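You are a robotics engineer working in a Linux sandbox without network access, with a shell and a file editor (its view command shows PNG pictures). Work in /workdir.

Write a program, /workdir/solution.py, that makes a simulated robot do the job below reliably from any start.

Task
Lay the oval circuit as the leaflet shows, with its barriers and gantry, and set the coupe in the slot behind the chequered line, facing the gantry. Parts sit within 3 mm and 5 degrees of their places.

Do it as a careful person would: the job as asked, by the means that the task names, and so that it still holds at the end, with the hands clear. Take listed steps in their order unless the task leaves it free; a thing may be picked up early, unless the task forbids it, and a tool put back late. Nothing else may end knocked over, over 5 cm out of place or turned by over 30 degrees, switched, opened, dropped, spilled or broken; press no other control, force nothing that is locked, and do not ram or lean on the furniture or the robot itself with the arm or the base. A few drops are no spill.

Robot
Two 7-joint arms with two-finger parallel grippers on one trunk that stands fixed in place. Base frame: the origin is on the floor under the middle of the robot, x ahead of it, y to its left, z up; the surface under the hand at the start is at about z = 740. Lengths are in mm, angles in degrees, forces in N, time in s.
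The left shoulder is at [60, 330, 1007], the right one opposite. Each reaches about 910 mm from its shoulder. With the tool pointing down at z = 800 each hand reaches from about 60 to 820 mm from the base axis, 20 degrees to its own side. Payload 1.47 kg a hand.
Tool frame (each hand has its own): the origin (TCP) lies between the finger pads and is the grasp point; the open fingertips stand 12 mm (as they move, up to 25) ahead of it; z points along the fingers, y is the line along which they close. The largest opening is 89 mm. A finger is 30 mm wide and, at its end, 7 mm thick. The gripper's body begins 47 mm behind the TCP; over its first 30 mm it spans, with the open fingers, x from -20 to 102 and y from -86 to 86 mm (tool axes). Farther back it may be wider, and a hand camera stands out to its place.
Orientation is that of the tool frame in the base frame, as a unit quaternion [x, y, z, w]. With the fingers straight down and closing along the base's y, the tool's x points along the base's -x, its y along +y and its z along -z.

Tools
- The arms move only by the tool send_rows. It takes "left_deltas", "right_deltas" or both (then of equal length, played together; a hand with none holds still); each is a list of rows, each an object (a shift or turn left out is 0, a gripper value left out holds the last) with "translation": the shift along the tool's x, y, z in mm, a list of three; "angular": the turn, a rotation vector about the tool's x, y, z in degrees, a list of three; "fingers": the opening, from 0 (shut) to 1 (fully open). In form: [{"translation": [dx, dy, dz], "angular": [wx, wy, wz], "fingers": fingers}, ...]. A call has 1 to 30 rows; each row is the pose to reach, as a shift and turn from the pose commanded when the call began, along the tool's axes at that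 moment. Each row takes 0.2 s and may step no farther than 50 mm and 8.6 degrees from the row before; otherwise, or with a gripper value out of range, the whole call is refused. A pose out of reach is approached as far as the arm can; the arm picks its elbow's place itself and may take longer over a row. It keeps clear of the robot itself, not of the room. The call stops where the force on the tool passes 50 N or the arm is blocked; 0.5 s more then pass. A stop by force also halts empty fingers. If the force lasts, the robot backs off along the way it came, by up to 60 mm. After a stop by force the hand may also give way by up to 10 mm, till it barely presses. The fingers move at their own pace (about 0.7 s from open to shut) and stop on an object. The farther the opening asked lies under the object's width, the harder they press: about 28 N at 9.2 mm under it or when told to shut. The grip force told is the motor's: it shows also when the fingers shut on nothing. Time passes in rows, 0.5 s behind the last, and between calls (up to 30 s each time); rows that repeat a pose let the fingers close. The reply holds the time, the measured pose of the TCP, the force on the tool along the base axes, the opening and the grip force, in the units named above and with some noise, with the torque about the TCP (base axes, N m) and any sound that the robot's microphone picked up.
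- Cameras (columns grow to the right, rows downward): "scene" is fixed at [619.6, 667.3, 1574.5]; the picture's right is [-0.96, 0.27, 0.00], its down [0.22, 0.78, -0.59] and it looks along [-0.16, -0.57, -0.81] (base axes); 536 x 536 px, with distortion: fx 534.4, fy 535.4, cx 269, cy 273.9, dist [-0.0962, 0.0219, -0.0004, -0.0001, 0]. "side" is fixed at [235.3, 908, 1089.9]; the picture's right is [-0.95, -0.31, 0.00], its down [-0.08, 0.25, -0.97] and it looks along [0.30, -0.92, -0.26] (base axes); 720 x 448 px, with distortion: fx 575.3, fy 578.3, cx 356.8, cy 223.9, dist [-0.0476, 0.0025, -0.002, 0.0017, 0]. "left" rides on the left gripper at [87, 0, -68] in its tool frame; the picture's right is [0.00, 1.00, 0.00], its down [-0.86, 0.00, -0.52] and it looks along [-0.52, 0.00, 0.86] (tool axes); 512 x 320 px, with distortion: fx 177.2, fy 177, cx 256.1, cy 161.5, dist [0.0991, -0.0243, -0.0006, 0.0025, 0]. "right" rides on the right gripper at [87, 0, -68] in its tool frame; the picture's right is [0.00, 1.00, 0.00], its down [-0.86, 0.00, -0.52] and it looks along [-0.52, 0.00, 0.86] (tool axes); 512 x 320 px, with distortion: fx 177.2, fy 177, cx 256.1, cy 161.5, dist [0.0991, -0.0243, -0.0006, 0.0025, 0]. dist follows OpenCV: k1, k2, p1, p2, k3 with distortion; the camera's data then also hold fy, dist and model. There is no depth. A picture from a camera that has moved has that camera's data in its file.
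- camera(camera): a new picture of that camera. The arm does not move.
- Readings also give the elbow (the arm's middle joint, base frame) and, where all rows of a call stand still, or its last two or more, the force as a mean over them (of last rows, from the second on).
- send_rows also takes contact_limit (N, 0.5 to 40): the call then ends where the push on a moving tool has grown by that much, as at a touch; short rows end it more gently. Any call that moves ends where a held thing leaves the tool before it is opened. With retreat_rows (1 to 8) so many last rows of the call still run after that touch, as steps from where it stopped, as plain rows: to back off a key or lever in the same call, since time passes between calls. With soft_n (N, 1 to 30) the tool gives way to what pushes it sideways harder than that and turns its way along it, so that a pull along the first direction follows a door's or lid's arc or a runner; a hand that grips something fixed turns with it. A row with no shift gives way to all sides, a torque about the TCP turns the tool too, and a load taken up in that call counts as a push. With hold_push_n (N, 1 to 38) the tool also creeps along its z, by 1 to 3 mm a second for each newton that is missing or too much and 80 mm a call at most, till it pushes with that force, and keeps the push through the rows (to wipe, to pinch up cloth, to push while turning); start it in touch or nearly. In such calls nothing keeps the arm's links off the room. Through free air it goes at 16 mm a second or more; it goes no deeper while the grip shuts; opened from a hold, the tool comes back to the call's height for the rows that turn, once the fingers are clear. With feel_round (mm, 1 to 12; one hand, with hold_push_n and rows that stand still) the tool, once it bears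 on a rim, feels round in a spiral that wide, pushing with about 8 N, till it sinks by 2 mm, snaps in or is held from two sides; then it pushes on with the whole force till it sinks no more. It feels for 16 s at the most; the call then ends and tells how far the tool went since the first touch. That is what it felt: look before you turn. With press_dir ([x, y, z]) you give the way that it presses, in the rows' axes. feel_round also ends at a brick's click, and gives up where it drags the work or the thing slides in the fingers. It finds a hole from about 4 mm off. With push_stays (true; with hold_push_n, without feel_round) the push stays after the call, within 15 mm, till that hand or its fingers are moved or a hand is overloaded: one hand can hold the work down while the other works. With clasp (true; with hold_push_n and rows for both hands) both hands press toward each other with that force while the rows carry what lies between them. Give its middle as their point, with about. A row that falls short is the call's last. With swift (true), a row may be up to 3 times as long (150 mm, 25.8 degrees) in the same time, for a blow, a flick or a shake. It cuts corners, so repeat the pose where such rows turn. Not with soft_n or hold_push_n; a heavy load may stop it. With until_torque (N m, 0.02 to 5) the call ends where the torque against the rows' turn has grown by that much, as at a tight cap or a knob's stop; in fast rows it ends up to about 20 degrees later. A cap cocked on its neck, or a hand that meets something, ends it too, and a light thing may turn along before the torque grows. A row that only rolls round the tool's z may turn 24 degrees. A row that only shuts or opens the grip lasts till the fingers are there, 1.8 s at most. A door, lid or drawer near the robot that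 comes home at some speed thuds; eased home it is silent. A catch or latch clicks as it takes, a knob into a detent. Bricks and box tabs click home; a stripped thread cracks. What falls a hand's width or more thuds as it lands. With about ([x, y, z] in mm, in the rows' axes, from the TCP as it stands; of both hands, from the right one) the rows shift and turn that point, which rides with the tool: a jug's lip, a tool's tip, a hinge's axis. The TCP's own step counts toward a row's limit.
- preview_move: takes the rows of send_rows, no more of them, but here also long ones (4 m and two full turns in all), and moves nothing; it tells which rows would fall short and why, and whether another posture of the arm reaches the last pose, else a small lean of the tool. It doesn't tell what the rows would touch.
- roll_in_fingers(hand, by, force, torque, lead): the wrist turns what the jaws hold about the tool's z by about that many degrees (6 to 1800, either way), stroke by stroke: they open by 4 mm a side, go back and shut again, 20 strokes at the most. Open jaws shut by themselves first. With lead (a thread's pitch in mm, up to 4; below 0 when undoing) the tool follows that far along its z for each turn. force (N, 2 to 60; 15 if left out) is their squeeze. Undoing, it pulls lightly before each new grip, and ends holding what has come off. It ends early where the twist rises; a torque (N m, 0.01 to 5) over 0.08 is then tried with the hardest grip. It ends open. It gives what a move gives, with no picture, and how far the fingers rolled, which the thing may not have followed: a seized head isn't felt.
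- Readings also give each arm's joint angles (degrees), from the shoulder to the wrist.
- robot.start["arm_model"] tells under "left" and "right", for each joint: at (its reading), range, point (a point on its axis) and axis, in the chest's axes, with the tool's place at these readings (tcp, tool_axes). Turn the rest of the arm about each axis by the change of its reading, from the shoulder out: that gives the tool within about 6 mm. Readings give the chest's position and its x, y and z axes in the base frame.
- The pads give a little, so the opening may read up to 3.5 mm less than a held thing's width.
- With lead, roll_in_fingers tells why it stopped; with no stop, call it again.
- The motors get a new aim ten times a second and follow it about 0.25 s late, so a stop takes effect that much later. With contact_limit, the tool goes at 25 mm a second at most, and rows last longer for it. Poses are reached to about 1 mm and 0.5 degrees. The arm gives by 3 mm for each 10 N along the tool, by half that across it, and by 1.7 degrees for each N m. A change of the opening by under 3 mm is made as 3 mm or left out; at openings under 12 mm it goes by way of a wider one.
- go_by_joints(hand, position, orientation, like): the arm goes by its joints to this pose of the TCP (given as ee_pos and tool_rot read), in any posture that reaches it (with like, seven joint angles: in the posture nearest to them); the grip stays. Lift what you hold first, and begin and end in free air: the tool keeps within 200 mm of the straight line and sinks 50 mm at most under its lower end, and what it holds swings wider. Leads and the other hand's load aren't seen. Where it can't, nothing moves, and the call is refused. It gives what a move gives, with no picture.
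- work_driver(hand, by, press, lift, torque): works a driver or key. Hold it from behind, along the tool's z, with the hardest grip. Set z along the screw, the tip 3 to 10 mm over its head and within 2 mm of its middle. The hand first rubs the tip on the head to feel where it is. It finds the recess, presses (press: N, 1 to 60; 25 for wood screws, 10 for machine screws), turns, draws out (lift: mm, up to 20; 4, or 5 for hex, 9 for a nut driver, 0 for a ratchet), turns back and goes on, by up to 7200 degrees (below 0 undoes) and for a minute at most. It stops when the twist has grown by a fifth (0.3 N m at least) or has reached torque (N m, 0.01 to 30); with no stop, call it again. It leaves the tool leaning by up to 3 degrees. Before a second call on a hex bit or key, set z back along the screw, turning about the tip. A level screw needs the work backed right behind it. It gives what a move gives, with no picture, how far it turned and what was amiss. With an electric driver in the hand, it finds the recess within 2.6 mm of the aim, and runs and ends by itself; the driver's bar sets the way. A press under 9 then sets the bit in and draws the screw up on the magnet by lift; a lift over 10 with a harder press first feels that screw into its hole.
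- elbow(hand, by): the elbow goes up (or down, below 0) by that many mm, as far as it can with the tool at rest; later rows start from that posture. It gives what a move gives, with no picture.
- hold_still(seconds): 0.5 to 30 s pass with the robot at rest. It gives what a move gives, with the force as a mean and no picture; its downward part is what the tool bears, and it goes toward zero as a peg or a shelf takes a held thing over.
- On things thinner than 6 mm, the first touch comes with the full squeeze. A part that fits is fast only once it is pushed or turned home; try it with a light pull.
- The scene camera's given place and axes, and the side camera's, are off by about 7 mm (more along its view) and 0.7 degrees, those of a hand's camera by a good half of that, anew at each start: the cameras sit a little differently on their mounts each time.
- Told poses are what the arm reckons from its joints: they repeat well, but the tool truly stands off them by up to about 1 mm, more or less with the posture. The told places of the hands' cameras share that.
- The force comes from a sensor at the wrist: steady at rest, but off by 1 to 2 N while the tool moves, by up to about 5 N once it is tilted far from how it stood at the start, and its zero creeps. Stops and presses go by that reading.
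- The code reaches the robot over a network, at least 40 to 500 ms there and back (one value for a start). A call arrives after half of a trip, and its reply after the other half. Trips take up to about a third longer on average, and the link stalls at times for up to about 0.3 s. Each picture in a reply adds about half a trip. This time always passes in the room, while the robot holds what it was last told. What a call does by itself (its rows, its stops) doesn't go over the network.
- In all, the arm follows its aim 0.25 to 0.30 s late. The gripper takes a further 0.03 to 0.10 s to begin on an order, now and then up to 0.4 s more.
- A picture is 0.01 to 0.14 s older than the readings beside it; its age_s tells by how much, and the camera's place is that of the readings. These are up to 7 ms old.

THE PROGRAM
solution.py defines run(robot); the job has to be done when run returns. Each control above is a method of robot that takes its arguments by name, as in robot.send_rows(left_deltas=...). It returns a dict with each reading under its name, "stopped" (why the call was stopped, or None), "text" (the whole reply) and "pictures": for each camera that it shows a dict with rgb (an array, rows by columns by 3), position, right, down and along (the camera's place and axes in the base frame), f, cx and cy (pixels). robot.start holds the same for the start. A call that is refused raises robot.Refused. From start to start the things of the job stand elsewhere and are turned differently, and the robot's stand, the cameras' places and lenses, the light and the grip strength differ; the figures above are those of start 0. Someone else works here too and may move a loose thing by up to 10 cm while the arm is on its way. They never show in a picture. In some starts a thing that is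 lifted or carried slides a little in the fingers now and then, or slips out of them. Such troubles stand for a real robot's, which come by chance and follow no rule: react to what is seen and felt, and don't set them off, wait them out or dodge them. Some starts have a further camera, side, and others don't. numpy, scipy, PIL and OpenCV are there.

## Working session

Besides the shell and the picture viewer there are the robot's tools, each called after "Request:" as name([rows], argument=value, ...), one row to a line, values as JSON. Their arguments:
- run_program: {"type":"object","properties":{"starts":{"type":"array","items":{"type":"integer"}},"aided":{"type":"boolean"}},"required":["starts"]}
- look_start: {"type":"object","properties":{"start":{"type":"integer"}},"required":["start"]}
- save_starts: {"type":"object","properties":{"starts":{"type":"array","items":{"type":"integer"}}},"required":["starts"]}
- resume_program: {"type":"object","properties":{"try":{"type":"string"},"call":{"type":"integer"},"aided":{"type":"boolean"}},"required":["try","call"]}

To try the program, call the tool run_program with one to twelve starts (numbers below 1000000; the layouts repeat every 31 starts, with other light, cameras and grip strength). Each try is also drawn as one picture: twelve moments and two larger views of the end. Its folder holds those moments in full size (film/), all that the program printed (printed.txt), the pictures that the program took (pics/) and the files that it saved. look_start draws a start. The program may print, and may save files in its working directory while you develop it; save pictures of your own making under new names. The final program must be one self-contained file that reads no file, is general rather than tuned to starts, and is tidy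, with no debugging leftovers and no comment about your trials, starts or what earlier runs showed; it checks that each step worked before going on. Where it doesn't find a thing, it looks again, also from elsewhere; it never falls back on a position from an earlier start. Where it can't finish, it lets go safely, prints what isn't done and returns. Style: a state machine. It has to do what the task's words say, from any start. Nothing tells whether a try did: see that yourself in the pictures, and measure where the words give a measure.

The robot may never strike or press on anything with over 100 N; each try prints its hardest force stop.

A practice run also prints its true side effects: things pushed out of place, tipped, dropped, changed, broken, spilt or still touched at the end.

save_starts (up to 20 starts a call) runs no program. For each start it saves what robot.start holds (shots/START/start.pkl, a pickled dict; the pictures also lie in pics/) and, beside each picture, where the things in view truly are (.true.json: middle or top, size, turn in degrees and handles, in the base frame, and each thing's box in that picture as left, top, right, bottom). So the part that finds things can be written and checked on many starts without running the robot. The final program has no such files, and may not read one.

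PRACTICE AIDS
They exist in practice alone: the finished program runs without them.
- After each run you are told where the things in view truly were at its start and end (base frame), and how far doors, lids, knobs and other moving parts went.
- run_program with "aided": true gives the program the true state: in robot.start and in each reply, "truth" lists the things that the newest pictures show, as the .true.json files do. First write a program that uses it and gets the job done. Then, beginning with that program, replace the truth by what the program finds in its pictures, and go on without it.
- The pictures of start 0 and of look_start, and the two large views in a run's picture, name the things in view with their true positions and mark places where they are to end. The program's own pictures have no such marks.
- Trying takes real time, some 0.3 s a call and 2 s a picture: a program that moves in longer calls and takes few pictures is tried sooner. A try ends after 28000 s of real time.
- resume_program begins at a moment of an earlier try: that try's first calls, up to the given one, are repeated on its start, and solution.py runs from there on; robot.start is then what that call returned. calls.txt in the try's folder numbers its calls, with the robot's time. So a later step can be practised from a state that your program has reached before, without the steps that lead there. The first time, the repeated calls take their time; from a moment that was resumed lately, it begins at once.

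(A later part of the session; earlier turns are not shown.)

```bash
cd /workdir && cat src/g_planning.py
```

```text
# ---------------------------------------------------------------- planning a carry

Grip = namedtuple("Grip", "tool entry width effort")
Place = namedtuple("Place", "name model pose")
Plan = namedtuple("Plan", "arm part grip opening target place")

TRANSIT_HEIGHT = 135.0
LONGEST_REACH = 712.0
WRIST_TO_TCP = 247.0


def grips_at(site, width, leans, effort=0.0, bite=0.0):
    """The tool poses on a part for either way round and each lean.

    The fingertips go past the site by the bite; with no bite, their lower corner stays level with it.
    """
    grips = []
    for turn, lean in itertools.product((0, 180), sorted({sign * lean for lean in leans for sign in (1, -1)})):
        tip = frame(pitch=lean) if bite else frame(-0.25 * lean, 0, 15 * np.sin(np.radians(abs(lean))), pitch=lean)
        tool = site @ frame(yaw=turn) @ tip @ DOWN @ frame(z=bite - fingertip(width))
        grips.append(Grip(tool, tool, width, effort + (min(abs(lean), 36) / 12) ** 2))
    return grips


def slanted(grips, site, rolls):
    """Grips that meet a light, thin wall at a slant, for more reach; it tips over to the pads as they shut."""
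    return [grip._replace(entry=site @ frame(roll=roll) @ inverse(site) @ grip.tool, effort=grip.effort + 3 + (roll / 12) ** 2)
            for grip, roll in itertools.product(grips, rolls)]


GRIPS = {
    CURVE: [grip for angle in (0, 12, -12) for grip in
            grips_at(along_arc(CURVE_RADIUS, angle, 2) @ frame(0, 1), 57.8, (0, 10, 20), abs(angle) / 6)],
    SHORT: [grip for x in (0, 12, -12) for grip in grips_at(frame(x, 0, 2), 55.8, (0, 10, 20), abs(x) / 6)],
    BARRIER: ([grip for angle in (0, 6, -6) for grip in
               grips_at(along_arc(BARRIER_RADIUS, angle, 3) @ frame(0, 0.5), 3.4, (0, 10, 20, 30), abs(angle) / 3)]
              + slanted(grips_at(frame(0, 0.5, 6), 3.4, (0, 12)), frame(0, 0.5, 8), (-22, -13, 13, 22))),
    GANTRY: grips_at(frame(z=48.3), 56.5, (0, 10, 20, 35), 0, 14) + grips_at(frame(z=48.3, yaw=90), 12.8, (0, 10, 20), 4, 8),
    COUPE: grips_at(frame(-2, 0, 7), 32.6, (0, 8, 16)),
}
TOPPLED_GRIPS = {
    BARRIER: (grips_at(frame(0, 5, 8, roll=90), 16, (0, 15))
              + [grip for x in (34, -34) for grip in grips_at(frame(x, 2.5, 8, roll=-90), 16, (0, 15))]),
    GANTRY: grips_at(frame(4, 0, 47, pitch=-90), 56.5, (35, 45, 55)),
    COUPE: [grip for side in (1, -1) for grip in grips_at(frame(0, 13 * side, 13, roll=90 * side) @ frame(yaw=90), 70, (45,))],
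}


def circuit_places(terminal):
    """Where the parts go, in the leaflet's order."""
    bends = [("far right", 1, 135), ("far left", -1, -135), ("near right", 1, 45), ("near left", -1, -45)]
    bends = [(name, terminal @ frame(side * SHORT_LENGTH, -CURVE_RADIUS, yaw=yaw)) for name, side, yaw in bends]
    return ([Place(name + " curve", CURVE, centre @ frame(0, -CURVE_RADIUS)) for name, centre in bends]
            + [Place(name + " short straight", SHORT, terminal @ frame(side * SHORT_LENGTH / 2, -2 * CURVE_RADIUS))
               for name, side in (("right", 1), ("left", -1))]
            + [Place(name + " barrier", BARRIER, centre @ frame(0, -BARRIER_RADIUS, TRACK_HEIGHT)) for name, centre in bends]
            + [Place("gantry", GANTRY, terminal @ frame(GANTRY_PEGS[0], 0, TRACK_HEIGHT)),
               Place("coupe", COUPE, terminal @ frame(COUPE_PLACE, 0, TRACK_HEIGHT))])


def alike(model, pose):
    """The poses in which a part looks the same as in this one."""
    return [pose, pose @ frame(yaw=180)] if model in (SHORT, GANTRY) else [pose]


def set_down_pose(part, spot):
    """How a part is let go in a spot: level, or, for a toppled barrier, tipped far enough up to fall on its feet."""
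    if part.model is not BARRIER or not part.toppled:
        return spot
    tipped = spot @ frame(roll=36 if part.pose[2, 1] > 0 else -42)
    return raised(tipped, 5 - apply(tipped, BARRIER.corners)[:, 2].min())


def hand_boxes(width, opening):
    """Low and high corners of boxes round the hand's +y half while its fingers go between these openings."""
    outer, tip = opening / 2, fingertip(width)
    return np.array([[(-15, width / 2, tip - 42), (15, outer + 7, tip)],
                     [(-8.5, width / 2, tip - 42), (8.5, outer + 13, tip - 7)],
                     [(-18, 0, -47), (18, outer + 20, tip - 38)],
                     [(-20, 0, -80), (45, max(outer + 41, 60), -47)],
                     [(45, 0, -110), (102, 45, -47)],
                     [(-45, 0, -200), (45, 60, -100)]])


@functools.cache
def hand_points(width, opening):
    grids = [np.stack(np.meshgrid(*np.linspace(low, high, 4).T), -1).reshape(-1, 3) for low, high in hand_boxes(width, opening)]
    return np.vstack(grids + [grid * [1, -1, 1] for grid in grids])


def load_points(model, hold, width):
    """Points of the hand and of what it holds, in the tool's axes."""
    return np.vstack([apply(hold, model.cloud[::9]), apply(hold, model.corners), hand_points(width, width)])


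def reach_cost(arm, tool):
    tool = arm.in_base(tool)
    stretch = np.linalg.norm(apply(tool, [0, 0, -WRIST_TO_TCP]) - arm.linkage.points[0])
    if stretch > LONGEST_REACH or arm.side * tool[1, 3] < -130 or tilt_of(tool @ DOWN) > 62:
        return np.inf
    return (max(stretch - 560, 0) / 110) ** 2 + max(stretch - 690, 0) / 8


def overhead(tool):
    """The pose at transit height from which the hand goes down to a tool pose."""
    tool = tool @ frame(z=-40)
    return raised(tool, max(TRANSIT_HEIGHT - tool[2, 3], 10))


def distance_between(first, second):
    """The level distance between two clouds."""
    return cKDTree(first[:, :2]).query(second[::2, :2])[0].min()


class Surroundings:
    """What a hand and its load have to keep clear of: the other parts, the mat, the table and the leaflet."""

    CELL, CORNER = 4, np.array([-450, -750])

    def __init__(self, parts, leaflet):
        self.points, self.leaflet = np.vstack([part.cloud for part in parts]), leaflet
        self.relief = np.full((230, 375), TRACK_HEIGHT, np.float32)
        np.maximum.at(self.relief, self.cells(self.points), self.points[:, 2])
        self.relief = cv2.dilate(self.relief, np.ones((7, 7)))

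    def cells(self, points):
        return tuple(np.clip((points[:, :2] - self.CORNER) // self.CELL, 0, np.array(self.relief.shape) - 1).astype(int).T)

    def leaflet_room(self, points):
        """How far points stay from the space that the leaflet may take up."""
        x, y, z = points.T
        ahead = (LEAFLET_FOOT - x) * np.sin(LEAFLET_SLOPE) + (z + MAT_THICKNESS) * np.cos(LEAFLET_SLOPE)
        return np.max([ahead, self.leaflet[0] - y, y - self.leaflet[1]], 0).min()

    def hand_room(self, tool, width, opening):
        """The hand's distance from what is nearest; 0 where it would touch the mat or the table."""
        corners = apply(tool, hand_points(width, opening))
        floor = np.where((abs(corners[:, :2]) < MAT_HALF).all(1), 0, -MAT_THICKNESS)
        room = min(self.leaflet_room(corners) + 5, 10.0 * (corners[:, 2] > floor - 0.5).all())
        near = np.hypot(*(self.points[:, :2] - tool[:2, 3]).T) < 125 + 2 * tilt_of(tool @ DOWN)
        points = apply(inverse(tool), self.points[near])
        points[:, 1] = abs(points[:, 1])
        for low, high in hand_boxes(width, opening):
            room = np.linalg.norm(points - np.clip(points, low, high), axis=1).min(initial=room)
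        return room

    def best_opening(self, tool, width, gaps):
        """The cost of and the opening for putting the hand in a place; the cost is infinite where it does not fit."""
        choices = []
        for gap in gaps:
            room = self.hand_room(tool, width, width + 2 * gap)
            choices.append((np.inf if room < 0.8 else max(0, 5 - room) + (max(gaps) - gap) / 4, width + 2 * gap))
        return min(choices)

    def carry_path(self, start, end, turn, bow, load):
        """Tool poses that lift a load and take it low over the parts to above the end, bowed toward the robot."""
        rest = Rotation.from_matrix(start[:3, :3].T @ frame(yaw=-turn)[:3, :3] @ end[:3, :3]).as_rotvec(degrees=True)
        way = end[:3, 3] - start[:3, 3]
        count = int(max((np.linalg.norm(way) + 2 * bow) / 26, (abs(turn) + np.linalg.norm(rest)) / 5.5)) + 3
        poses = []
        for share in np.linspace(0, 1, 3 * count + 1):
            eased = share - 0.07 * np.sin(2 * np.pi * share)
            rotation = (frame(yaw=turn * eased) @ start @ nudge(np.r_[0, 0, 0, rest * eased]))[:3, :3]
            poses.append(rigid(rotation, start[:3, 3] + way * eased - [bow * np.sin(np.pi * share) ** 2, 0, 0]))
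        loads = [apply(pose, load) for pose in poses]
        needs = np.array([pose[2, 3] + max((self.relief[self.cells(points)] - points[:, 2]).max(), 1) + 13
                          for pose, points in zip(poses, loads)])
        apart = abs(np.arange(len(poses))[::3, None] - np.arange(len(poses)))
        heights = (needs - 4 * np.maximum(apart - 3, 0)).max(1)
        lift = heights[0] - start[2, 3]
        return ([raised(start, by) for by in np.linspace(0, lift, int(lift / 10) + 2)[1:-1]]
                + [raised(pose, height - pose[2, 3]) for pose, height in zip(poses[::3], heights)])

    def passable(self, arm, joints, path, load):
        """Whether an arm can follow a path from these joint angles, clear of the leaflet and of the wall on its right."""
        for pose in path:
            joints = arm.linkage.solve(arm.in_base(pose), joints)
            if joints is None or arm.linkage.slack(joints) < 6 or self.leaflet_room(apply(pose, load)) < -5:
                return False
            elbow = arm.linkage.forward(joints)[1][3]
            if apply(inverse(arm.mat), elbow)[1] < -480 and elbow[1] < arm.linkage.points[0, 1] - 40:
                return False
        return True

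    def route(self, arm, joints, start, end, load):
        """The lowest carry path that the arm can follow, turning either way round; None if there is none."""
        change = end[:3, :3] @ start[:3, :3].T
        short = np.degrees(np.arctan2(change[1, 0] - change[0, 1], change[0, 0] + change[1, 1]))
        middle = (start[0, 3] + end[0, 3]) / 2
        least = np.clip(middle - 30, 0, np.linalg.norm(end[:2, 3] - start[:2, 3]) / 5)
        bows = [least] + [least + more for more in (45, 90) if middle - least - more > -90]
        for turn in (short, short - np.copysign(360, short)):
            paths = [self.carry_path(start, end, turn, bow, load) for bow in bows]
            for path in sorted(paths, key=lambda path: sum(pose[2, 3] - min(start[2, 3], end[2, 3]) for pose in path))[:2]:
                if self.passable(arm, joints, path + [end], load):
                    return path
        return None


class Planner:
    """Chooses the next part to carry, the hand and grip for it, and free spots."""

    def __init__(self, arms, parts, leaflet, penalty):
        self.arms, self.parts, self.leaflet, self.penalty = arms, parts, leaflet, penalty

    def around(self, part):
        return Surroundings([other for other in self.parts if other is not part], self.leaflet)

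    def options(self, part, targets, place, around):
        """The ways to take a part to one of the targets that leave room for the hand, each with its cost."""
        options = []
        for grip in TOPPLED_GRIPS.get(part.model, []) if part.toppled else GRIPS[part.model]:
            start = part.pose @ grip.entry
            reaches = [(reach_cost(arm, start) + reach_cost(arm, target @ grip.tool), arm, target)
                       for arm in self.arms for target in targets]
            reaches = [entry for entry in reaches if entry[0] < np.inf]
            cost, opening = around.best_opening(start, grip.width, (9, 4)) if reaches else (np.inf, None)
            for reach, arm, target in reaches if cost < np.inf else []:
                plan, end = Plan(arm, part, grip, opening, target, place), target @ grip.tool
                total = (cost + reach + grip.effort + (tilt_of(start @ DOWN) / 20) ** 2 + self.penalty(plan)
                         + around.best_opening(end, grip.width, (2.5,))[0] / 3
                         + abs(wrap(yaw_of(end) - yaw_of(start))) / 200 + np.linalg.norm(end[:2, 3] - start[:2, 3]) / 400)
                options.append((total, plan))
        return options

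    @staticmethod
    def workable(plan, around):
        """Whether the arm's joints allow all of a plan."""
        arm, start = plan.arm, plan.part.pose @ plan.grip.entry
        joints = arm.linkage.upright(arm.in_base(overhead(start)))
        if joints is None or arm.linkage.slack(joints) < 7:
            return False
        joints = arm.linkage.solve(arm.in_base(start), joints)
        load = load_points(plan.part.model, inverse(plan.grip.tool), plan.grip.width)
        return joints is not None and around.route(arm, joints, start, plan.target @ plan.grip.tool, load) is not None

    def cheapest(self, part, targets, place, around, dearest=np.inf):
        """The cost of the cheapest workable plan that takes a part to one of the targets, and that plan."""
        for cost, plan in sorted(self.options(part, targets, place, around), key=lambda option: option[0])[:16]:
            if cost < dearest and self.workable(plan, around):
                return cost, plan
        return np.inf, None

    @staticmethod
    def free_spots(part, taken):
        """Poses on the mat, well clear of the taken points, in which a part may be set down."""
        taken, spots = cKDTree(np.vstack(taken)[:, :2]), []
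        for x, y, yaw in itertools.product(range(-125, 126, 25), range(-375, 376, 25), range(0, 360, 45)):
            pose = frame(x, y, 0, yaw)
            points = apply(pose, part.model.cloud[::23])[:, :2]
            beside_stand = (points[:, 0] > 35) & (points[:, 1] < -305)
            if (abs(points) < MAT_HALF - 8).all() and not beside_stand.any() and taken.query(points, distance_upper_bound=28)[0].min() > 27:
                spots.append(pose)
        return spots

    def aside(self, part, reserved, place=None):
        """The cost of and a plan for setting a part down in a free spot; given a place, one from which it can go on there."""
        around, aim = self.around(part), (place.pose if place else part.pose)[:2, 3]

        def awkwardness(spot):
            reach = sorted(min(reach_cost(arm, spot @ frame(z=30) @ DOWN), 9) for arm in self.arms)
            return reach[0] + (reach[1] if place else 0) + np.linalg.norm(spot[:2, 3] - aim) / 200

        spots = sorted(self.free_spots(part, [around.points] + reserved), key=awkwardness)
        best = np.inf, None
        for spot in spots[:16] + spots[16::max(len(spots) // 40, 1)]:
            cost, plan = self.cheapest(part, [set_down_pose(part, spot)], None, around, best[0])
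            if plan and place:
                cost += self.cheapest(Part(part.model, spot), alike(part.model, place.pose), place, around)[0]
            if cost < best[0]:
                best = cost, plan
            if best[0] < (7 if place else 4):
                break
        return best

    def next_carry(self, place, reserved):
        """The next carry toward filling a place: straight there, by way of a free spot, or of a part that is in the way."""
        loose = [part for part in self.parts if part.place is None]
        suitable = [part for part in loose if part.model is place.model]
        site = apply(place.pose, place.model.cloud)
        in_the_way = [part for part in loose if supports(part, [other for other in self.parts if other.place])
                      or distance_between(site, part.cloud) < 7]
        if len(in_the_way) == 1 and in_the_way[0] in suitable:
            suitable, in_the_way = in_the_way, []
        if not in_the_way:
            choices = [(np.inf, None)]
            for part in suitable:
                cost, plan = self.cheapest(part, alike(part.model, place.pose), place, self.around(part))
                choices.append((cost - 1.5 * (distance_between(np.vstack(reserved), part.cloud) < 20), plan))
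            for part in suitable if min(cost for cost, _ in choices) > 12 else []:
                cost, plan = self.aside(part, [], place)
                choices.append((cost + 5, plan))
            plan = min(choices, key=lambda choice: choice[0])[1]
            if plan:
                return plan
            crowded = np.vstack([site] + [part.cloud for part in suitable])
            gaps = {part: distance_between(crowded, part.cloud) for part in loose if part not in suitable}
            in_the_way = sorted((part for part in gaps if gaps[part] < 45), key=gaps.get)
        for part in in_the_way:
            plan = self.aside(part, reserved + [other.cloud for other in suitable if other is not part])[1]
            if plan:
                return plan
        return None

    def way_aside(self, arm, part, hold, width, reserved):
        """A free spot for a part that is already in the hand; None if the arm can reach none."""
        around, load, here = self.around(part), load_points(part.model, hold, width), arm.pose @ hold
        spots = self.free_spots(part, [around.points] + reserved)
        spots.sort(key=lambda spot: np.dot(gap_between(here, spot), (1, 0.7)))
        for spot in spots[:200]:
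            end = spot @ inverse(hold)
            if (reach_cost(arm, end) + around.best_opening(end, width, (4,))[0] < np.inf
                    and around.route(arm, arm.joints, arm.pose, end, load)):
                return spot
        return None
```

```bash
cd /workdir && sed -n 1,290p src/h_job.py
```

```text
# ---------------------------------------------------------------- the job

SET = {TERMINAL: 1, CURVE: 4, SHORT: 2, COUPE: 1, GANTRY: 1, BARRIER: 4}
RIM = {CURVE: 10.0, SHORT: 10.0, BARRIER: 8.0, GANTRY: 8.0, COUPE: 3.0}
GUIDE_PIN = np.array([25.0, 0.0, 0.0])
HOVER = 4.0
SURVEY = [(-80, 215, -12), (60, 215, -12), (0, 340, -90), (0, 110, -90)]
SECOND_SURVEY = [(70, 100, -30), (-90, 90, -30), (70, 350, -20), (-80, 360, -20), (-50, 440, -90), (80, 440, -90)]
PARKED = {"left": (380, 450, 1020), "right": (330, -330, 1050)}
IN_HAND = np.array([3, 0.4, 3, 0.5, 5, 0.7])
JUST_GRIPPED = np.array([3, 1, 0.01, 0.01, 0.01, 2])
JUST_TIPPED = np.array([0.01, 1, 3, 0.01, 0.01, 2])
LAID = np.array([2, 2, 0.01, 0.01, 0.01, 2])
MOST_APPROACHES, MOST_SETBACKS, MOST_INSPECTIONS = 70, 8, 3

Joint = namedtuple("Joint", "point pose")


def about(point, turn):
    return frame(*point) @ turn @ inverse(frame(*point))


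def rolled(arm, pose, joints):
    """The pose rolled toward the middle of the wrist's range, so that the camera sees from another side."""
    return pose @ frame(yaw=arm.side * np.copysign(60, joints[6]))


class Pecks:
    """Where to try a joint next, given where it did not go in."""

    def __init__(self):
        self.grid = np.stack(np.meshgrid(*[np.arange(-3, 3.1, 0.25)] * 2, indexing="ij"), -1)
        self.belief = 1 / (1 + (self.grid ** 2).sum(-1) / 0.8) ** 2.5

    def next(self):
        return self.grid.reshape(-1, 2)[cv2.blur(self.belief, (5, 5), borderType=cv2.BORDER_CONSTANT).argmax()]

    def failed(self, aimed, landed):
        for spot, factor in ((landed, 0.1), (aimed, 0.5)):
            self.belief[np.linalg.norm(self.grid - spot, axis=-1) < 0.7] *= factor


class Job:
    """The state machine: each state does one step, checks it and returns the next state."""

    def __init__(self, robot):
        self.robot = robot
        self.arms = [Arm(robot, "left"), Arm(robot, "right")]
        self.parked = set()
        self.parts, self.places, self.wanted = [], [], dict(SET)
        self.lost, self.disproved, self.setbacks = [], [], []
        self.planner = self.plan = self.hold = None
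        self.approaches = self.inspections = self.retries = 0

    def run(self):
        state = self.locate_mat
        while state:
            trace(self, state)  # dev
            try:
                state = state()
            except Slipped:
                state = self.recover
            except self.robot.Refused as refusal:
                print("A move was refused:", refusal)
                state = self.report if state in (self.abandon, self.finish) else self.abandon

    # ------------------------------------------------------------ moving about

    @staticmethod
    def rise(arm):
        if arm.pose[2, 3] < TRANSIT_HEIGHT - 5:
            arm.move(raised(arm.on_mat(arm.aim), TRANSIT_HEIGHT - arm.pose[2, 3]))

    def park(self, arm):
        if arm not in self.parked:
            self.rise(arm)
            if arm.travel(arm.on_mat(frame(*PARKED[arm.name], yaw=-25 * arm.side) @ DOWN)):
                self.parked.add(arm)

    def go_over(self, arm, pose):
        """Takes an empty hand to a pose above the mat, with the other hand out of the way."""
        for other in self.arms:
            if other is not arm:
                self.park(other)
        self.parked.discard(arm)
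        self.rise(arm)
        return arm.travel(pose)

    def viewpoints(self, spots):
        arms = sorted(self.arms, key=lambda arm: arm in self.parked)
        return [(arm, frame(x, arm.side * y, TRANSIT_HEIGHT, arm.side * yaw) @ DOWN) for arm in arms for x, y, yaw in spots]

    def vantages(self, point):
        """Two poses of a hand from which its camera sees a point from different sides."""
        point = np.clip(point[:2], (-150, -470), (150, 520))
        for back, arm in itertools.product((0, 40, 80, 120), sorted(self.arms, key=lambda arm: arm in self.parked)):
            out = point - apply(inverse(arm.mat), arm.linkage.points[0])[:2]
            x, y = point - back * out / np.linalg.norm(out)
            poses = [frame(x, y, TRANSIT_HEIGHT, np.degrees(np.arctan2(out[1], out[0])) - arm.side * turn) @ DOWN for turn in (25, 100)]
            if reach_cost(arm, poses[0]) < 2:
                return [(arm, pose) for pose in poses]
        return []

    # ------------------------------------------------------------ keeping track of the parts

    def others(self, part):
        return [other for other in self.parts if other is not part]

    def missing(self):
        counts = {model: count - sum(part.model is model for part in self.parts) for model, count in self.wanted.items()}
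        return {model: count for model, count in counts.items() if count > 0}

    def search_area(self, middle=(0, 0), radius=np.inf):
        """The cells of the search raster that lie on the table, beside the leaflet and round a point."""
        x, y, (low, high) = SEARCH_X[:, None], SEARCH_Y, self.planner.leaflet
        return ((x > TABLE_EDGE + 10) & ((x < LEAFLET_FOOT + 20) | (y < low) | (y > high))
                & (np.hypot(x - middle[0], y - middle[1]) < radius))

    def find_missing(self, views):
        for model, count in self.missing().items():
            self.parts += search(model, count, views, self.parts, self.search_area(), disproved=self.disproved)

    def lose(self, part, hints=()):
        """Forgets where a part is, so that it is looked for, first near its last pose."""
        note('LOSE', part.model.name, six(part.pose))  # dev
        self.parts.remove(part)
        self.lost.append((part, hints))
        self.disproved.append(part)

    def look(self, arm):
        """Takes a picture, and checks that the loose parts that it shows well are still there."""
        view = arm.look()
        for part in [part for part in self.parts if not part.place and np.linalg.norm(part.middle - view.pose[:3, 3]) < 280]:
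            views = clear_views(part, [view], self.others(part))
            if views and share_in_view(part, views[0]) > 0.8:
                result = fit(part.model, part.pose, views, LYING if part.toppled else FLAT, (1, 0))
                note('refresh', part.model.name, result.match, step_between(part.pose, result.pose))  # dev
                if result.match < LOOKS[part.model].good - 0.2 or gap_between(part.pose, result.pose)[0] > 6:
                    self.lose(part)
        return view

    def look_from(self, viewpoints):
        return [self.look(arm) for arm, pose in viewpoints if self.go_over(arm, pose)]

    def examine(self, part, views):
        """Measures a part anew; tells whether the views show it, and else has it looked for."""
        result = measure(part, views, self.others(part))
        note('examine', part.model.name, result.match, round(result.seen), six(result.pose), step_between(part.pose, result.pose))  # dev
        if result.match < LOOKS[part.model].good:
            self.lose(part)
            return False
        part.pose = result.pose
        return True

    # ------------------------------------------------------------ the circuit

    def open_places(self):
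        return [place for place in self.places if not any(part.place is place for part in self.parts)]

    def reserved(self):
        return [apply(place.pose, place.model.cloud) for place in self.open_places()]

    def hosts(self, place):
        """The laid pieces of track that a part in this place joins or stands on."""
        track = [part for part in self.parts if part.place and part.place is not place and part.model.ends]
        if not place.model.ends:
            return [part for part in track if gap_between(part.place.pose, place.pose)[0] < 55]
        return [part for part in track if any(gap_between(place.pose @ own, part.place.pose @ end)[0] < 5
                                              for own in place.model.ends for end in part.model.ends)]

    def joints(self, place):
        """For each host of a place: the point of the part that meets it, and the part's pose that fits there."""
        joints = []
        for host in self.hosts(place):
            points = [end[:3, 3] for end in place.model.ends] or [GUIDE_PIN * (place.model is COUPE)]
            point = min(points, key=lambda point: np.linalg.norm(apply(place.pose, point) - host.middle))
            fitting = host.pose @ inverse(host.place.pose) @ place.pose
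            if place.model.ends:
                turn = np.clip(wrap(yaw_of(place.pose) - yaw_of(fitting)), -0.4, 0.4)
                fitting = fitting @ about(point, frame(yaw=turn))
            joints.append(Joint(point, fitting))
        return joints

    def sits_in(self, pose, place):
        """Whether a part in this pose has gone home in a place, judged against the track beside or under it."""
        def near(fitting):
            miss = step_between(fitting, pose)
            return np.hypot(*miss[:2]) < 2.7 and abs(miss[2]) < 2.2 and np.hypot(*miss[3:5]) < 3.2 and abs(miss[5]) < 3.5

        return any(near(joint.pose) for joint in self.joints(place))

    def take_stock(self):
        """Counts the parts that sit in an open place as laid."""
        for place, part in itertools.product(self.open_places(), self.parts):
            for pose in alike(part.model, part.pose) if part.model is place.model and not part.place else []:
                if self.sits_in(pose, place):
                    part.pose, part.place = levelled(pose, place.pose[2, 3]), place

    def measure_hosts(self, place, view):
        for host in self.hosts(place):
            seen = fit(host.model, host.pose, [view.without(self.others(host))], LAID, (2, 1, 0))
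            note('host', host.place.name, seen.match, round(seen.seen), step_between(host.pose, seen.pose)[[0, 1, 5]], step_between(host.place.pose, seen.pose)[[0, 1, 5]])  # dev
            if seen.seen > 3500 and seen.match > 0.5:
                host.pose = seen.pose

    def setback(self, reason):
        """Notes that the plan failed, so that another is preferred."""
        print(f"Setback with a {self.plan.part.model.name}: {reason}")
        note('SETBACK', reason)  # dev
        self.setbacks.append(self.plan)

    def penalty(self, plan):
        """The extra cost of a plan like one that failed, or of one whose camera would look away from the joint."""
        tool = inverse(plan.target @ plan.grip.tool)
        blind = plan.place and plan.part.model.ends and all(apply(tool, host.middle)[0] < 0 for host in self.hosts(plan.place))
        return 3 * bool(blind) + 4 * sum(failed.arm is plan.arm and failed.grip is plan.grip and failed.part is plan.part
                                         for failed in self.setbacks)

    # ------------------------------------------------------------ the part in the hand

    def load_at(self, point):
        return apply(self.plan.arm.pose @ self.hold, point)

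    def bring(self, pose, **options):
        return self.plan.arm.move(pose @ inverse(self.hold), **options)

    def look_at_load(self):
        """Measures how the part sits in the fingers, and its hosts; tells whether its hold is still known well."""
        arm, part, _, _, _, place = self.plan
        view = arm.look()
        part.pose = arm.pose @ self.hold
        result = fit(part.model, part.pose, [view], IN_HAND, (1, 0))
        if result.match < LOOKS[part.model].good:
            result = max(result, fit(part.model, part.pose, [view], 3 * IN_HAND, (3, 2, 1, 0)), key=lambda result: result.match)
        moved = view.pixels(apply(result.pose, part.model.cloud)) - view.pixels(part.cloud)
        slid = np.linalg.norm(moved, axis=1).mean() > 3
        note('load', result.match, round(result.seen), step_between(part.pose, result.pose), 'px', np.linalg.norm(moved, axis=1).mean())  # dev
        sharp = bool(part.model.ends) and result.match > LOOKS[part.model].good
        if sharp or slid:
            part.pose, self.hold = result.pose, inverse(arm.pose) @ result.pose
        if place:
            self.measure_hosts(place, view)
        return sharp or not slid

    def peck(self, pose, point, clear, depth):
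        """Tries spots round a pose of the held part, from clear above it, till its point sinks to that depth under it."""
        arm, pecks, wanted = self.plan.arm, Pecks(), apply(pose, point)
        for _ in range(8):
            offset = pecks.next()
            arm.settle(frame(*offset, clear) @ pose @ inverse(self.hold), apply(self.hold, point), pace=4, contact_limit=8)
            before = self.load_at(point) - wanted  # dev
            arm.lower(self.load_at(point)[2] - wanted[2] + depth, pace=1.5, contact_limit=3)
            miss = self.load_at(point) - wanted
            note('peck', offset, before, miss, bool(arm.stopped), arm.force[2])  # dev
            if miss[2] < -depth / 2:
                return True
            pecks.failed(offset, miss[:2])
            arm.lower(miss[2] - clear)
        return False

    def feel_for_pin(self, pose):
        """Corrects the coupe's hold by the height at which its guide pin touches the track beside the slot."""
        arm = self.plan.arm
        self.bring(pose @ frame(0, 4.2, HOVER), pace=4, contact_limit=6)
        arm.lower(HOVER + 5, pace=1.5, contact_limit=3)
        error = self.load_at(GUIDE_PIN)[2] - apply(pose, GUIDE_PIN)[2]
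        note('pin', error, arm.force[2], bool(arm.stopped))  # dev
        self.hold = inverse(arm.pose) @ raised(arm.pose @ self.hold, -error)
        arm.lower(-HOVER)

    # ------------------------------------------------------------ states: finding out

    def locate_mat(self):
        """Finds the mat in the first pictures, or in new ones with the arms out of the way."""
        pictures = self.robot.start["pictures"]
        for _ in range(2):
            mat = find_mat([View(picture) for picture in pictures.values()], NOMINAL_MAT, 240, range(-12, 13, 3))
            if mat is not None:
                for arm in self.arms:
                    arm.mat = mat
                return self.survey
            for arm in self.arms:
                self.park(arm)
            pictures = {name: self.robot.camera(camera=name)["pictures"][name] for name in pictures}
        return self.finish

    def survey(self):
        """Looks over the mat with both hands, which also calibrates their cameras, and finds the parts."""
```

```bash
cd /workdir && sed -n 290,530p src/h_job.py; cat rec.py dev.py build.sh
```

```text
        """Looks over the mat with both hands, which also calibrates their cameras, and finds the parts."""
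        views = []
        for spots in (SURVEY, SECOND_SURVEY):
            for arm, pose in self.viewpoints(spots):
                if self.go_over(arm, pose):
                    views += arm.calibration_picture(self.arms, views)
            self.planner = Planner(self.arms, self.parts, find_leaflet(views), self.penalty)
            self.find_missing(views)
            if not self.missing():
                break
        for part in self.parts:
            note('found', part.model.name, six(part.pose))  # dev
            if part.model is TERMINAL:
                part.pose = levelled(part.pose, 0)
                part.place, self.places = Place("terminal track", TERMINAL, part.pose), circuit_places(part.pose)
        return self.choose if self.places else self.finish

    def look_for_missing(self):
        """Looks for lost parts near where they were, then all over the table."""
        views = []
        while self.lost:
            part, hints = self.lost.pop(0)
            views = self.look_from(self.vantages(part.middle))
            if views and part.model in self.missing():
                self.parts += search(part.model, 1, views, self.parts, self.search_area(part.middle, 150), hints, self.disproved)
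        for spots in (SURVEY, SECOND_SURVEY):
            if self.missing():
                views += self.look_from(self.viewpoints(spots))
                self.find_missing(views)
        self.lost = []
        for model, count in self.missing().items():
            print("Not found:", model.name)
            self.wanted[model] -= count
        return self.choose

    def review(self):
        """Looks over the whole mat, in case a part has been moved into the way."""
        self.look_from(self.viewpoints(SURVEY))
        return self.choose

    def choose(self):
        """Plans the next carry for the first place that can be filled."""
        if self.missing():
            return self.look_for_missing
        self.take_stock()
        for place in self.open_places() if self.approaches < MOST_APPROACHES else []:
            if self.hosts(place) and sum(failed.place is place for failed in self.setbacks) < MOST_SETBACKS:
                self.plan = self.planner.next_carry(place, self.reserved())
                if self.plan:
                    return self.approach
        return self.inspect

    def inspect(self):
        """Checks every laid part once more, and takes up again what is amiss."""
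        self.inspections += 1
        terminal = next(part for part in self.parts if part.model is TERMINAL)
        spots = [apply(terminal.pose, (x, y, 0)) for x, y in ((100, -85), (0, -20), (-100, -85))]
        views = self.look_from([viewpoint for spot in spots for viewpoint in self.vantages(spot)])
        for part in [part for part in self.parts if part.place and part is not terminal]:
            if self.examine(part, views) and not self.sits_in(part.pose, part.place):
                note('AMISS', part.place.name)  # dev
                part.place = None
        if not self.open_places() or self.inspections == MOST_INSPECTIONS:
            return self.finish
        self.wanted, self.disproved = dict(SET), []
        return self.review

    # ------------------------------------------------------------ states: picking up

    def approach(self):
        """Measures the planned part from two sides on the way down to it."""
        arm, part, grip, opening = self.plan[:4]
        self.approaches, self.retries, planned = self.approaches + 1, 0, part.pose
        above = overhead(planned @ grip.entry)
        joints = arm.linkage.upright(arm.in_base(above))
        if joints is None or not self.go_over(arm, rolled(arm, above, joints)):
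            self.setback("the hand could not get over it")
            return self.choose
        view = self.look(arm)
        if self.lost:
            return self.choose
        if not arm.move(above, planned @ grip.entry @ frame(z=-32), opening=opening):
            self.setback("the hand could not get down to it")
            return self.choose
        if not self.examine(part, [view, arm.look()]):
            return self.choose
        self.take_stock()
        distance, angle = gap_between(planned, part.pose)
        return self.grasp if distance < 5 and angle < 6 and not part.place else self.choose

    def grasp(self):
        """Grips the part and measures how it sits in the fingers."""
        arm, part, grip, opening = self.plan[:4]
        entry = part.pose @ grip.entry
        arm.move(entry @ frame(z=-24))
        arm.move(entry, pace=5, contact_limit=6)
        if gap_between(arm.pose, entry)[0] > 3 or not arm.grip(grip.width):
            self.setback("the fingers did not get hold of it")
            arm.open(opening)
            arm.move(entry @ frame(z=-32), pace=12)
            return self.choose
        miss, closing = step_between(arm.pose @ inverse(grip.entry), part.pose), grip.tool[:3, 1]
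        kept = np.r_[miss[:3] - closing * (closing @ miss[:3]), closing * (closing @ miss[3:])]
        self.hold = inverse(grip.tool) @ nudge(kept)
        views = clear_views(part, [arm.look()], self.others(part))
        if not part.toppled:
            result = fit(part.model, arm.pose @ self.hold, views, JUST_GRIPPED if grip.entry is grip.tool else JUST_TIPPED, (1, 0))
            note('hold', arm.opening, result.match, round(result.seen), kept, step_between(arm.pose @ self.hold, result.pose))  # dev
            if result.match > LOOKS[part.model].good:
                self.hold = inverse(arm.pose) @ result.pose
        return self.carry

    def carry(self):
        """Takes the part to above its target."""
        arm, part, grip, _, target, place = self.plan
        if place and gap_between(target, place.pose)[1] > 90:
            self.hold, self.plan = self.hold @ frame(yaw=180), self.plan._replace(target=place.pose)
        end = raised(self.plan.target, RIM[part.model] + HOVER if place else 0) @ inverse(self.hold)
        path = self.planner.around(part).route(arm, arm.joints, arm.pose, end, load_points(part.model, self.hold, grip.width))
        note('path', len(path or []), max([(pose @ self.hold)[2, 3] for pose in path or []], default=0.0))  # dev
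        if not path or not arm.follow(path):
            self.setback("it could not be carried there")
            return self.divert
        if self.look_at_load() or not place:
            return self.enter if place else self.set_down
        print(f"A {part.model.name} slid in the fingers; it is set down and gripped anew.")
        return self.divert

    # ------------------------------------------------------------ states: putting down

    def enter(self):
        """Feels the part into its joints, its pegs or the slot; a piece between two others goes in end by end."""
        part, place = self.plan.part, self.plan.place
        rim = RIM[part.model]
        self.bring(raised(self.joints(place)[0].pose, rim + HOVER), pace=8, contact_limit=6)
        if not self.look_at_load():
            return self.divert
        joints = sorted(self.joints(place), key=lambda joint: apply(self.hold, joint.point)[0])
        lean = frame(pitch=3.5 * np.sign(joints[0].point[0]) * (len(joints) > 1 or part.model is COUPE))
        for (point, pose), clear in zip(joints, (2.5, 1.7)):
            pose = raised(pose, rim) @ about(point, lean)
            if part.model is COUPE:
                self.feel_for_pin(pose)
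            if not self.peck(pose, point, clear, 2.4 if len(joints) > 1 else 3.0):
                return self.retry
        return self.press_home

    def press_home(self):
        """Levels the part, lowers it the rest of the way, and feels whether it gets all the way down."""
        arm, part, place = self.plan.arm, self.plan.part, self.plan.place
        here, home = arm.on_mat(arm.aim) @ self.hold, place.pose[2, 3]
        height = min(here[2, 3], home + 6.5, apply(here, GUIDE_PIN)[2] + 0.5 if part.model is COUPE else np.inf)
        self.bring(levelled(here, height), pace=2, contact_limit=5)
        if part.model.ends and not arm.stopped:
            arm.settle(raised(place.pose, 2.0) @ inverse(self.hold), pace=1.5, contact_limit=8)
        arm.lower(max(self.load_at(np.zeros(3))[2] - home + 1.5, 1), pace=1.2, contact_limit=3)
        note('seat', step_between(place.pose, arm.pose @ self.hold), arm.force, bool(arm.stopped))  # dev
        return self.release if self.load_at(np.zeros(3))[2] < home + 2.5 else self.retry

    def retry(self):
        """Lifts a part that did not go in, to try once more or to set it aside."""
        arm, part, place = self.plan.arm, self.plan.part, self.plan.place
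        arm.lower(self.load_at(np.zeros(3))[2] - place.pose[2, 3] - RIM[part.model] - HOVER, pace=4)
        self.retries += 1
        if self.retries < 2:
            return self.enter
        self.setback("it did not go in")
        return self.divert

    def divert(self):
        """Changes the plan to setting the part down in a free spot, or else right where it is."""
        arm, part, grip = self.plan[:3]
        self.retries += 1
        spot = self.planner.way_aside(arm, part, self.hold, grip.width, self.reserved()) if self.retries < 5 else None
        self.plan = self.plan._replace(target=self.under_load() if spot is None else spot, place=None)
        return self.set_down if spot is None else self.carry

    def under_load(self):
        pose = self.plan.arm.pose @ self.hold
        return raised(pose, -apply(pose, self.plan.part.model.corners)[:, 2].min() - MAT_THICKNESS)

    def set_down(self):
        """Lowers the part till it rests on what is under it."""
        if self.bring(raised(self.plan.target, 8), pace=8, contact_limit=6):
            self.bring(raised(self.plan.target, -1.5), pace=1.5, contact_limit=3)
        return self.release

    def release(self):
        """Lets go and draws the fingers back."""
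        arm, part, grip, _, _, place = self.plan
        part.pose = levelled(arm.pose @ self.hold, place.pose[2, 3] if place else 0)
        arm.open(self.planner.around(part).best_opening(arm.pose, grip.width, (7, 2.5))[1])
        arm.move(arm.on_mat(arm.aim) @ frame(z=-32), pace=12)
        return self.check

    def check(self):
        """Measures the part from two sides on the way up from it."""
        arm, part, place = self.plan.arm, self.plan.part, self.plan.place
        views, above = [arm.look()], overhead(arm.on_mat(arm.aim) @ frame(z=32))
        arm.move(above, rolled(arm, above, arm.joints))
        views.append(arm.look())
        if self.examine(part, views) and place:
            self.measure_hosts(place, views[0])
            self.take_stock()
        if place and part.place is not place:
            self.setback("it does not sit in its place")
        return self.review if self.retries > 2 else self.choose

    def recover(self):
        """Takes the hand away from a part that slipped out of it, and has the part looked for."""
        arm, part, grip = self.plan[:3]
        print(f"A {part.model.name} slipped out of the fingers.")
        part.pose = arm.pose @ self.hold
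        hints = [levelled(tool @ self.hold, z) for tool in arm.last_stretch() for z in (0, TRACK_HEIGHT)]
        self.lose(part, hints)
        self.disproved.remove(part)
        arm.open(grip.width + 5)
        arm.move(arm.on_mat(arm.aim) @ frame(z=-32), pace=12)
        return self.choose

    # ------------------------------------------------------------ states: ending

    def abandon(self):
        """Sets down what a hand holds."""
        if self.plan and self.plan.arm.loaded:
            self.plan = self.plan._replace(target=self.under_load(), place=None)
            self.set_down()
            self.release()
        return self.finish

    def finish(self):
        for arm in self.arms:
            self.park(arm)
        return self.report

    def report(self):
        left = [place.name for place in self.open_places()] if self.places else ["the whole circuit"]
        print("Not done: " + ", ".join(left) if left else "The circuit is laid and the coupe is in its slot.")


import pickle as _pickle, time as _time
class Recorder:
    def __init__(s, robot):
        s._r = robot; s.start = robot.start; s.Refused = robot.Refused; s.log = []
    def __getattr__(s, name):
        def call(**kw):
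            t = _time.time()
            try:
                r = getattr(s._r, name)(**kw)
            except s._r.Refused as e:
                s.log.append((name, kw, str(e))); print('   REFUSED', name, e); raise
            s.log.append((name, kw, dict(r, wall=_time.time() - t)))
            if r.get('stopped') and 'as much as was asked' not in r['stopped'] and 'left the tool' not in r['stopped']: print('   STOP', len(s.log), r['stopped'])
            return r
        return call
    def dump(s):
        _pickle.dump((dict(s.start), s.log), open('log.pkl', 'wb'))

DEBUG = False
_out = []
def six(T):
    return np.r_[T[:3, 3], Rotation.from_matrix(T[:3, :3]).as_euler('ZYX', degrees=True)]
def _f(x):
    if isinstance(x, np.ndarray): return '[' + ' '.join('%.1f' % v if abs(v) >= 9.95 else '%.2f' % v for v in x.ravel()) + ']'
    return '%.2f' % x if isinstance(x, (float, np.floating)) else str(x)
def note(*a):
    _out.append('    ' + ' '.join(_f(x) for x in a))
def trace(job, state):
    n = len(job.robot.log); _state[0] = state.__name__
    s = '%d %s' % (n, state.__name__)
    if state.__name__ == 'approach':
        p = job.plan
        s = '== ' + s + ' %s %s at %s -> %s lean %.0f open %.0f' % (p.arm.name, p.part.model.name, _f(six(p.part.pose)), p.place.name if p.place else _f(six(p.target)[[0, 1, 3]]), tilt_of(p.grip.entry @ DOWN), p.opening)
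    _out.append(s)
_searches = []
_search = search
def search(model, count, views, known, area, hints=(), disproved=()):
    t = _time.process_time()
    found = _search(model, count, views, known, area, hints, disproved)
    _searches.append(dict(call=len(_robot[0].log), model=model.name, count=count, views=[(v.tag, v.pose) for v in views], known=[(p.model.name, p.pose) for p in known], area=np.packbits(area), hints=hints, found=[p.pose for p in found]))
    if len(views) != 8 or len(found) < count: note('search', model.name, count, len(views), '%.0fs' % (_time.process_time() - t), *[six(p.pose) for p in found])
    return found
_robot = []
_picture = Arm.picture
def _tagged(self):
    v = _picture(self); v.tag = (len(_robot[0].log), self.name, self.mount, self.opening, self.calibrated); return v
Arm.picture = _tagged
_records = []
def _snap(job, kind, part, views, **more):
    _records.append(dict(kind=kind, call=len(_robot[0].log), part=job.parts.index(part), parts=[(p.model.name, p.pose, p.place.name if p.place else None) for p in job.parts],
                         views=[(v.tag, v.pose) for v in views], mat=job.arms[0].mat, **more))
_examine = Job.examine
def _ex(self, part, views):
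    _snap(self, 'examine', part, views, state=_state[0]); return _examine(self, part, views)
Job.examine = _ex
_hosts = Job.measure_hosts
def _mh(self, place, view):
    for host in self.hosts(place): _snap(self, 'host', host, [view], state=_state[0])
    if self.plan.arm.loaded: _snap(self, 'load', self.plan.part, [view], state=_state[0], tool=self.plan.arm.pose)
    return _hosts(self, place, view)
Job.measure_hosts = _mh
_state = ['']
def run(robot):
    robot = Recorder(robot); _robot.append(robot)
    try:
        (DevJob if 'DevJob' in globals() else Job)(robot).run()
    finally:
        robot.dump()
        _pickle.dump(_records, open('records.pkl', 'wb'))
        _pickle.dump(_searches, open('searches.pkl', 'wb'))
        open('trace.txt', 'w').write('\n'.join(_out) + '\n')
#!/bin/bash
cd /workdir; cat src/[a-y]_*.py > core.py
```

View /workdir/start0/pics/000_scene.png

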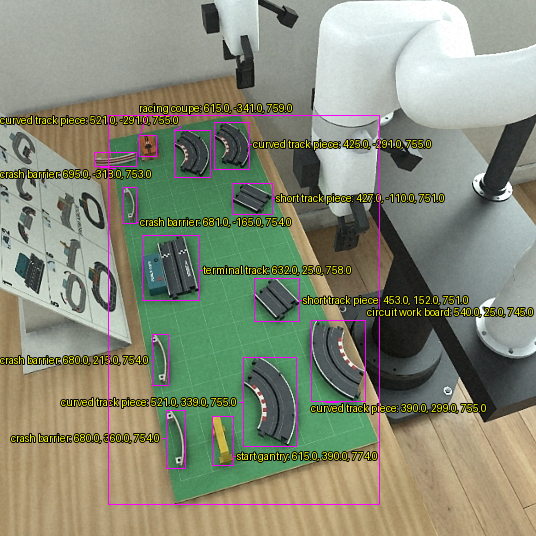

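```bash
cd /workdir && ls runs runs/014* | head -60; cat sm.py tr.sh tt.py rr.py ex4.py; nproc; free -g
```

```text
runs:
003_start2
004_start0
005_start5
006_start23
007_start6
008_start0
008_start10
008_start13
008_start14
008_start17
008_start23
008_start24
008_start26
008_start29
008_start30
008_start4
008_start7
009_start0
010_start7
011_start7
012_start2
012_start7
013_start2
013_start7
014_start0
014_start1
014_start10
014_start11
014_start12
014_start13
014_start3
014_start4
014_start5
014_start6
014_start8
014_start9
015_start7

runs/014_start0:
calls.txt
film
film.png
log.pkl
pics
printed.txt
records.pkl
searches.pkl
solution.py
trace.txt

runs/014_start1:
calls.txt
film
film.png
log.pkl
pics
printed.txt
records.pkl
searches.pkl
"""summary of runs: python sm.py 014"""
import sys,glob,pickle,re,numpy as np
IDEAL={'curved track piece':[(43,-118,755,45),(43,118,755,135),(-63,-118,755,-45),(-63,118,755,-135)],
'short track piece':[(-95,-32.5,751,90),(-95,32.5,751,90)],
'crash barrier':[(65.4,-140.4,764,45),(65.4,140.4,764,135),(-85.4,-140.4,764,-45),(-85.4,140.4,764,-135)],
'start gantry':[(75,-46,784,-90)],'racing coupe':[(75,12.8,764,-90)],'terminal track':[(92,0,758,-90)]}
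def end_state(log,start):
    board=None
    for r in [start]+[r for _,_,r in log if isinstance(r,dict)]:
        for t in r.get('truth') or []:
            if t['name']=='circuit work board': board=t['centre']
        if board: break
    if not board: return 'no truth'
    T=[t for n,kw,r in [e for e in log if e[0]=='camera'][-6:] for t in r['truth']]
    out=[]
    for name,pl in IDEAL.items():
        for x,y,z,yaw in pl:
            c=[t for t in T if t['name']==name][::-1]
            if not c: out.append((99,name)); continue
            t=min(c,key=lambda t:round(np.hypot(t['centre'][0]-board[0]-x,t['centre'][1]-board[1]-y)/20))
            d=np.linalg.norm(np.array(t['centre'])-[board[0]+x,board[1]+y,z]); m=180 if name in('short track piece','start gantry') else 360
            a=abs((t['yaw']-yaw+m/2)%m-m/2)
            out.append((max(d,a*0.6,t['tilt']*1.0),'%s d%.1f a%.0f t%s'%(name.split()[0]+name.split()[1][:2],d,a,t['tilt'])))
    out.sort(reverse=True)
    return ('OK  ' if out[0][0]<2.5 else 'BAD ')+'; '.join(o[1] for o in out[:2])
for d in sorted(glob.glob('runs/%s_start*'%sys.argv[1]),key=lambda d:int(d.split('start')[1])):
    try: start,log=pickle.load(open(d+'/log.pkl','rb')); tr=open(d+'/trace.txt').read()
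    except Exception as e: print(d,e); continue
    c=lambda p:len(re.findall(p,tr))
    print(d.split('start')[1],'calls',len(log),'appr',c('== '),'pecks',c('peck '),'slip',c('recover'),'lose',c('LOSE'),'setb',c('SETBACK'),'retry',c(' retry'),'divert',c(' divert'),'amiss',c('AMISS'),'|',end_state(log,start))
#!/bin/bash
# tr.sh run from to : compact trace between call numbers
awk -v a=$2 -v b=${3:-9999} '/^== /{n=$2} /^[0-9]+ /{n=$1} n>=a && n<=b' runs/$1/trace.txt | grep -v '^[0-9]* \(grasp\|carry\|enter\|press_home\|release\|check\|choose\)$' | sed 's/-0\.00/0/g; s/0\.00/0/g' | cut -c1-150
"""tt.py run from to [word]: calls with tool pose (mat-ish frame) and truth of things whose name has word"""
import sys,pickle,numpy as np
from scipy.spatial.transform import Rotation as R
s,log=pickle.load(open(f'runs/{sys.argv[1]}/log.pkl','rb'))
b=[t for r in [s]+[r for _,_,r in log if isinstance(r,dict)] for t in r.get('truth') or [] if 'board' in t['name']][0]['centre']; b=np.array([b[0],b[1],746])
last=None
for i,(n,kw,r) in enumerate(log,1):
    if not int(sys.argv[2])<=i<=int(sys.argv[3]): continue
    if not isinstance(r,dict): print(i,n,'REFUSED',r[:100]); continue
    a=kw.get('camera') or kw.get('hand') or ('left' if 'left_deltas' in kw else 'right')
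    if n=='camera':
        t=[(np.int32(np.array(t['centre'])-b).tolist(),int(t['yaw']),t['tilt']) for t in r.get('truth') or [] if len(sys.argv)>4 and sys.argv[4] in t['name']]
        print(i,'cam',t if t!=last else '='); last=t; continue
    e=(R.from_quat(r[a+'_tool_rot'])*R.from_euler('y',180,degrees=True)).as_euler('ZYX',degrees=True)
    print(i,n[:2],a[0],len(kw.get(a+'_deltas',[])),(np.array(r[a+'_ee_pos'])-b).round(1),e.round(0),'o',r[a+'_opening'],'g',r[a+'_gripper_force'],'F',r[a+'_force'],(r['stopped'] or '')[:38], 'SOUND '+r['text'][r['text'].find('sound'):][:60] if 'sound' in r['text'] else '')
"""rebuild recorded views of a run"""
from off import *
MODELS={m.name:m for m in (CURVE,SHORT,TERMINAL,BARRIER,GANTRY,COUPE)}
class Run:
    def __init__(s,name):
        s.name=name; d='runs/'+name
        s.start,s.log=pickle.load(open(d+'/log.pkl','rb')); s.records=pickle.load(open(d+'/records.pkl','rb')); s.searches=pickle.load(open(d+'/searches.pkl','rb'))
    def view(s,rec):
        (call,name,mount,opening,cal),pose=rec
        v=View(s.log[call-1][2]['pictures'][name]); hide_fingers(v,mount,opening,2 if cal else 12); balance(v); v.pose=pose; v.call=call; v.truth=s.log[call-1][2].get('truth')
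        return v
    def parts(s,rec):
        out=[]
        for n,p,*pl in rec:
            q=Part(MODELS[n],p); q.place=pl[0] if pl else None; out.append(q)
        return out
def crop(v,point,r=45,px=500):
    c=v.pixels(np.array([point]))[0]; k=r*v.lens[0]/np.linalg.norm(np.array(point)-v.pose[:3,3])
    M=np.array([[px/2/k,0,px/2-c[0]*px/2/k],[0,px/2/k,px/2-c[1]*px/2/k]])
    return gam(np.clip(cv2.warpAffine(v.image,M,(px,px),flags=cv2.INTER_CUBIC),0,255),.8)

class DevJob(Job):
    def choose(self):
        arm = self.arms[1]
        T = next(p for p in self.parts if p.model is TERMINAL).pose
        C = next(p for p in self.parts if p.model is COUPE)
        def at(y, tip, o): return T @ frame(-15, y, tip + fingertip(o)) @ DOWN
        self.go_over(arm, overhead(at(0, 28, 32.6)))
        arm.move(at(0, 40, 32.6), opening=32.6); arm.look()
        for y in (-3, -2, -1, 0, 1, 2, 3, 4.5, 6):
            arm.settle(at(y, 27, arm.opening), pace=8)
            arm.lower(16, pace=1.5, contact_limit=2.5)
            p = inverse(T) @ arm.pose
            print('profile o %.1f gap %.1f tip %.1f' % (arm.opening, 27.9 - p[1, 3] - arm.opening / 2, p[2, 3] - fingertip(arm.opening)), bool(arm.stopped), arm.force)
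            arm.move(at(y, 28, 32.6), pace=8)
        arm.move(at(0, 60, 32.6)); v = arm.look()
        print(six(fit(TERMINAL, T, [v], FLAT).pose))
        def on(x, tip): return C.pose @ frame(x, 0, tip + fingertip(32.6)) @ DOWN
        self.go_over(arm, overhead(on(-2, 7)))
        arm.move(on(-2, 40), opening=50); self.examine(C, [arm.look()])
        for x, tip in ((-2, 2), (-2, 4), (-2, 6), (-2, 7.5), (-12, 7.5), (-20, 7.5), (-12, 9), (-20, 9), (-2, 9)):
            arm.move(on(x, tip), pace=6, contact_limit=5)
            z = (inverse(C.pose) @ arm.pose)[2, 3] - fingertip(32.6)
            ok = arm.grip(32.6)
            print('grip x', x, 'tip %.1f' % z, 'o', arm.opening, 'dz %.1f' % ((inverse(C.pose) @ arm.pose)[2, 3] - fingertip(32.6) - z), arm.force)
            arm.open(50)
            self.examine(C, [arm.look()])
        return self.finish
2
               total        used        free      shared  buff/cache   available
Mem:               3           0           3           0           0           3
Swap:              0           0           0
```

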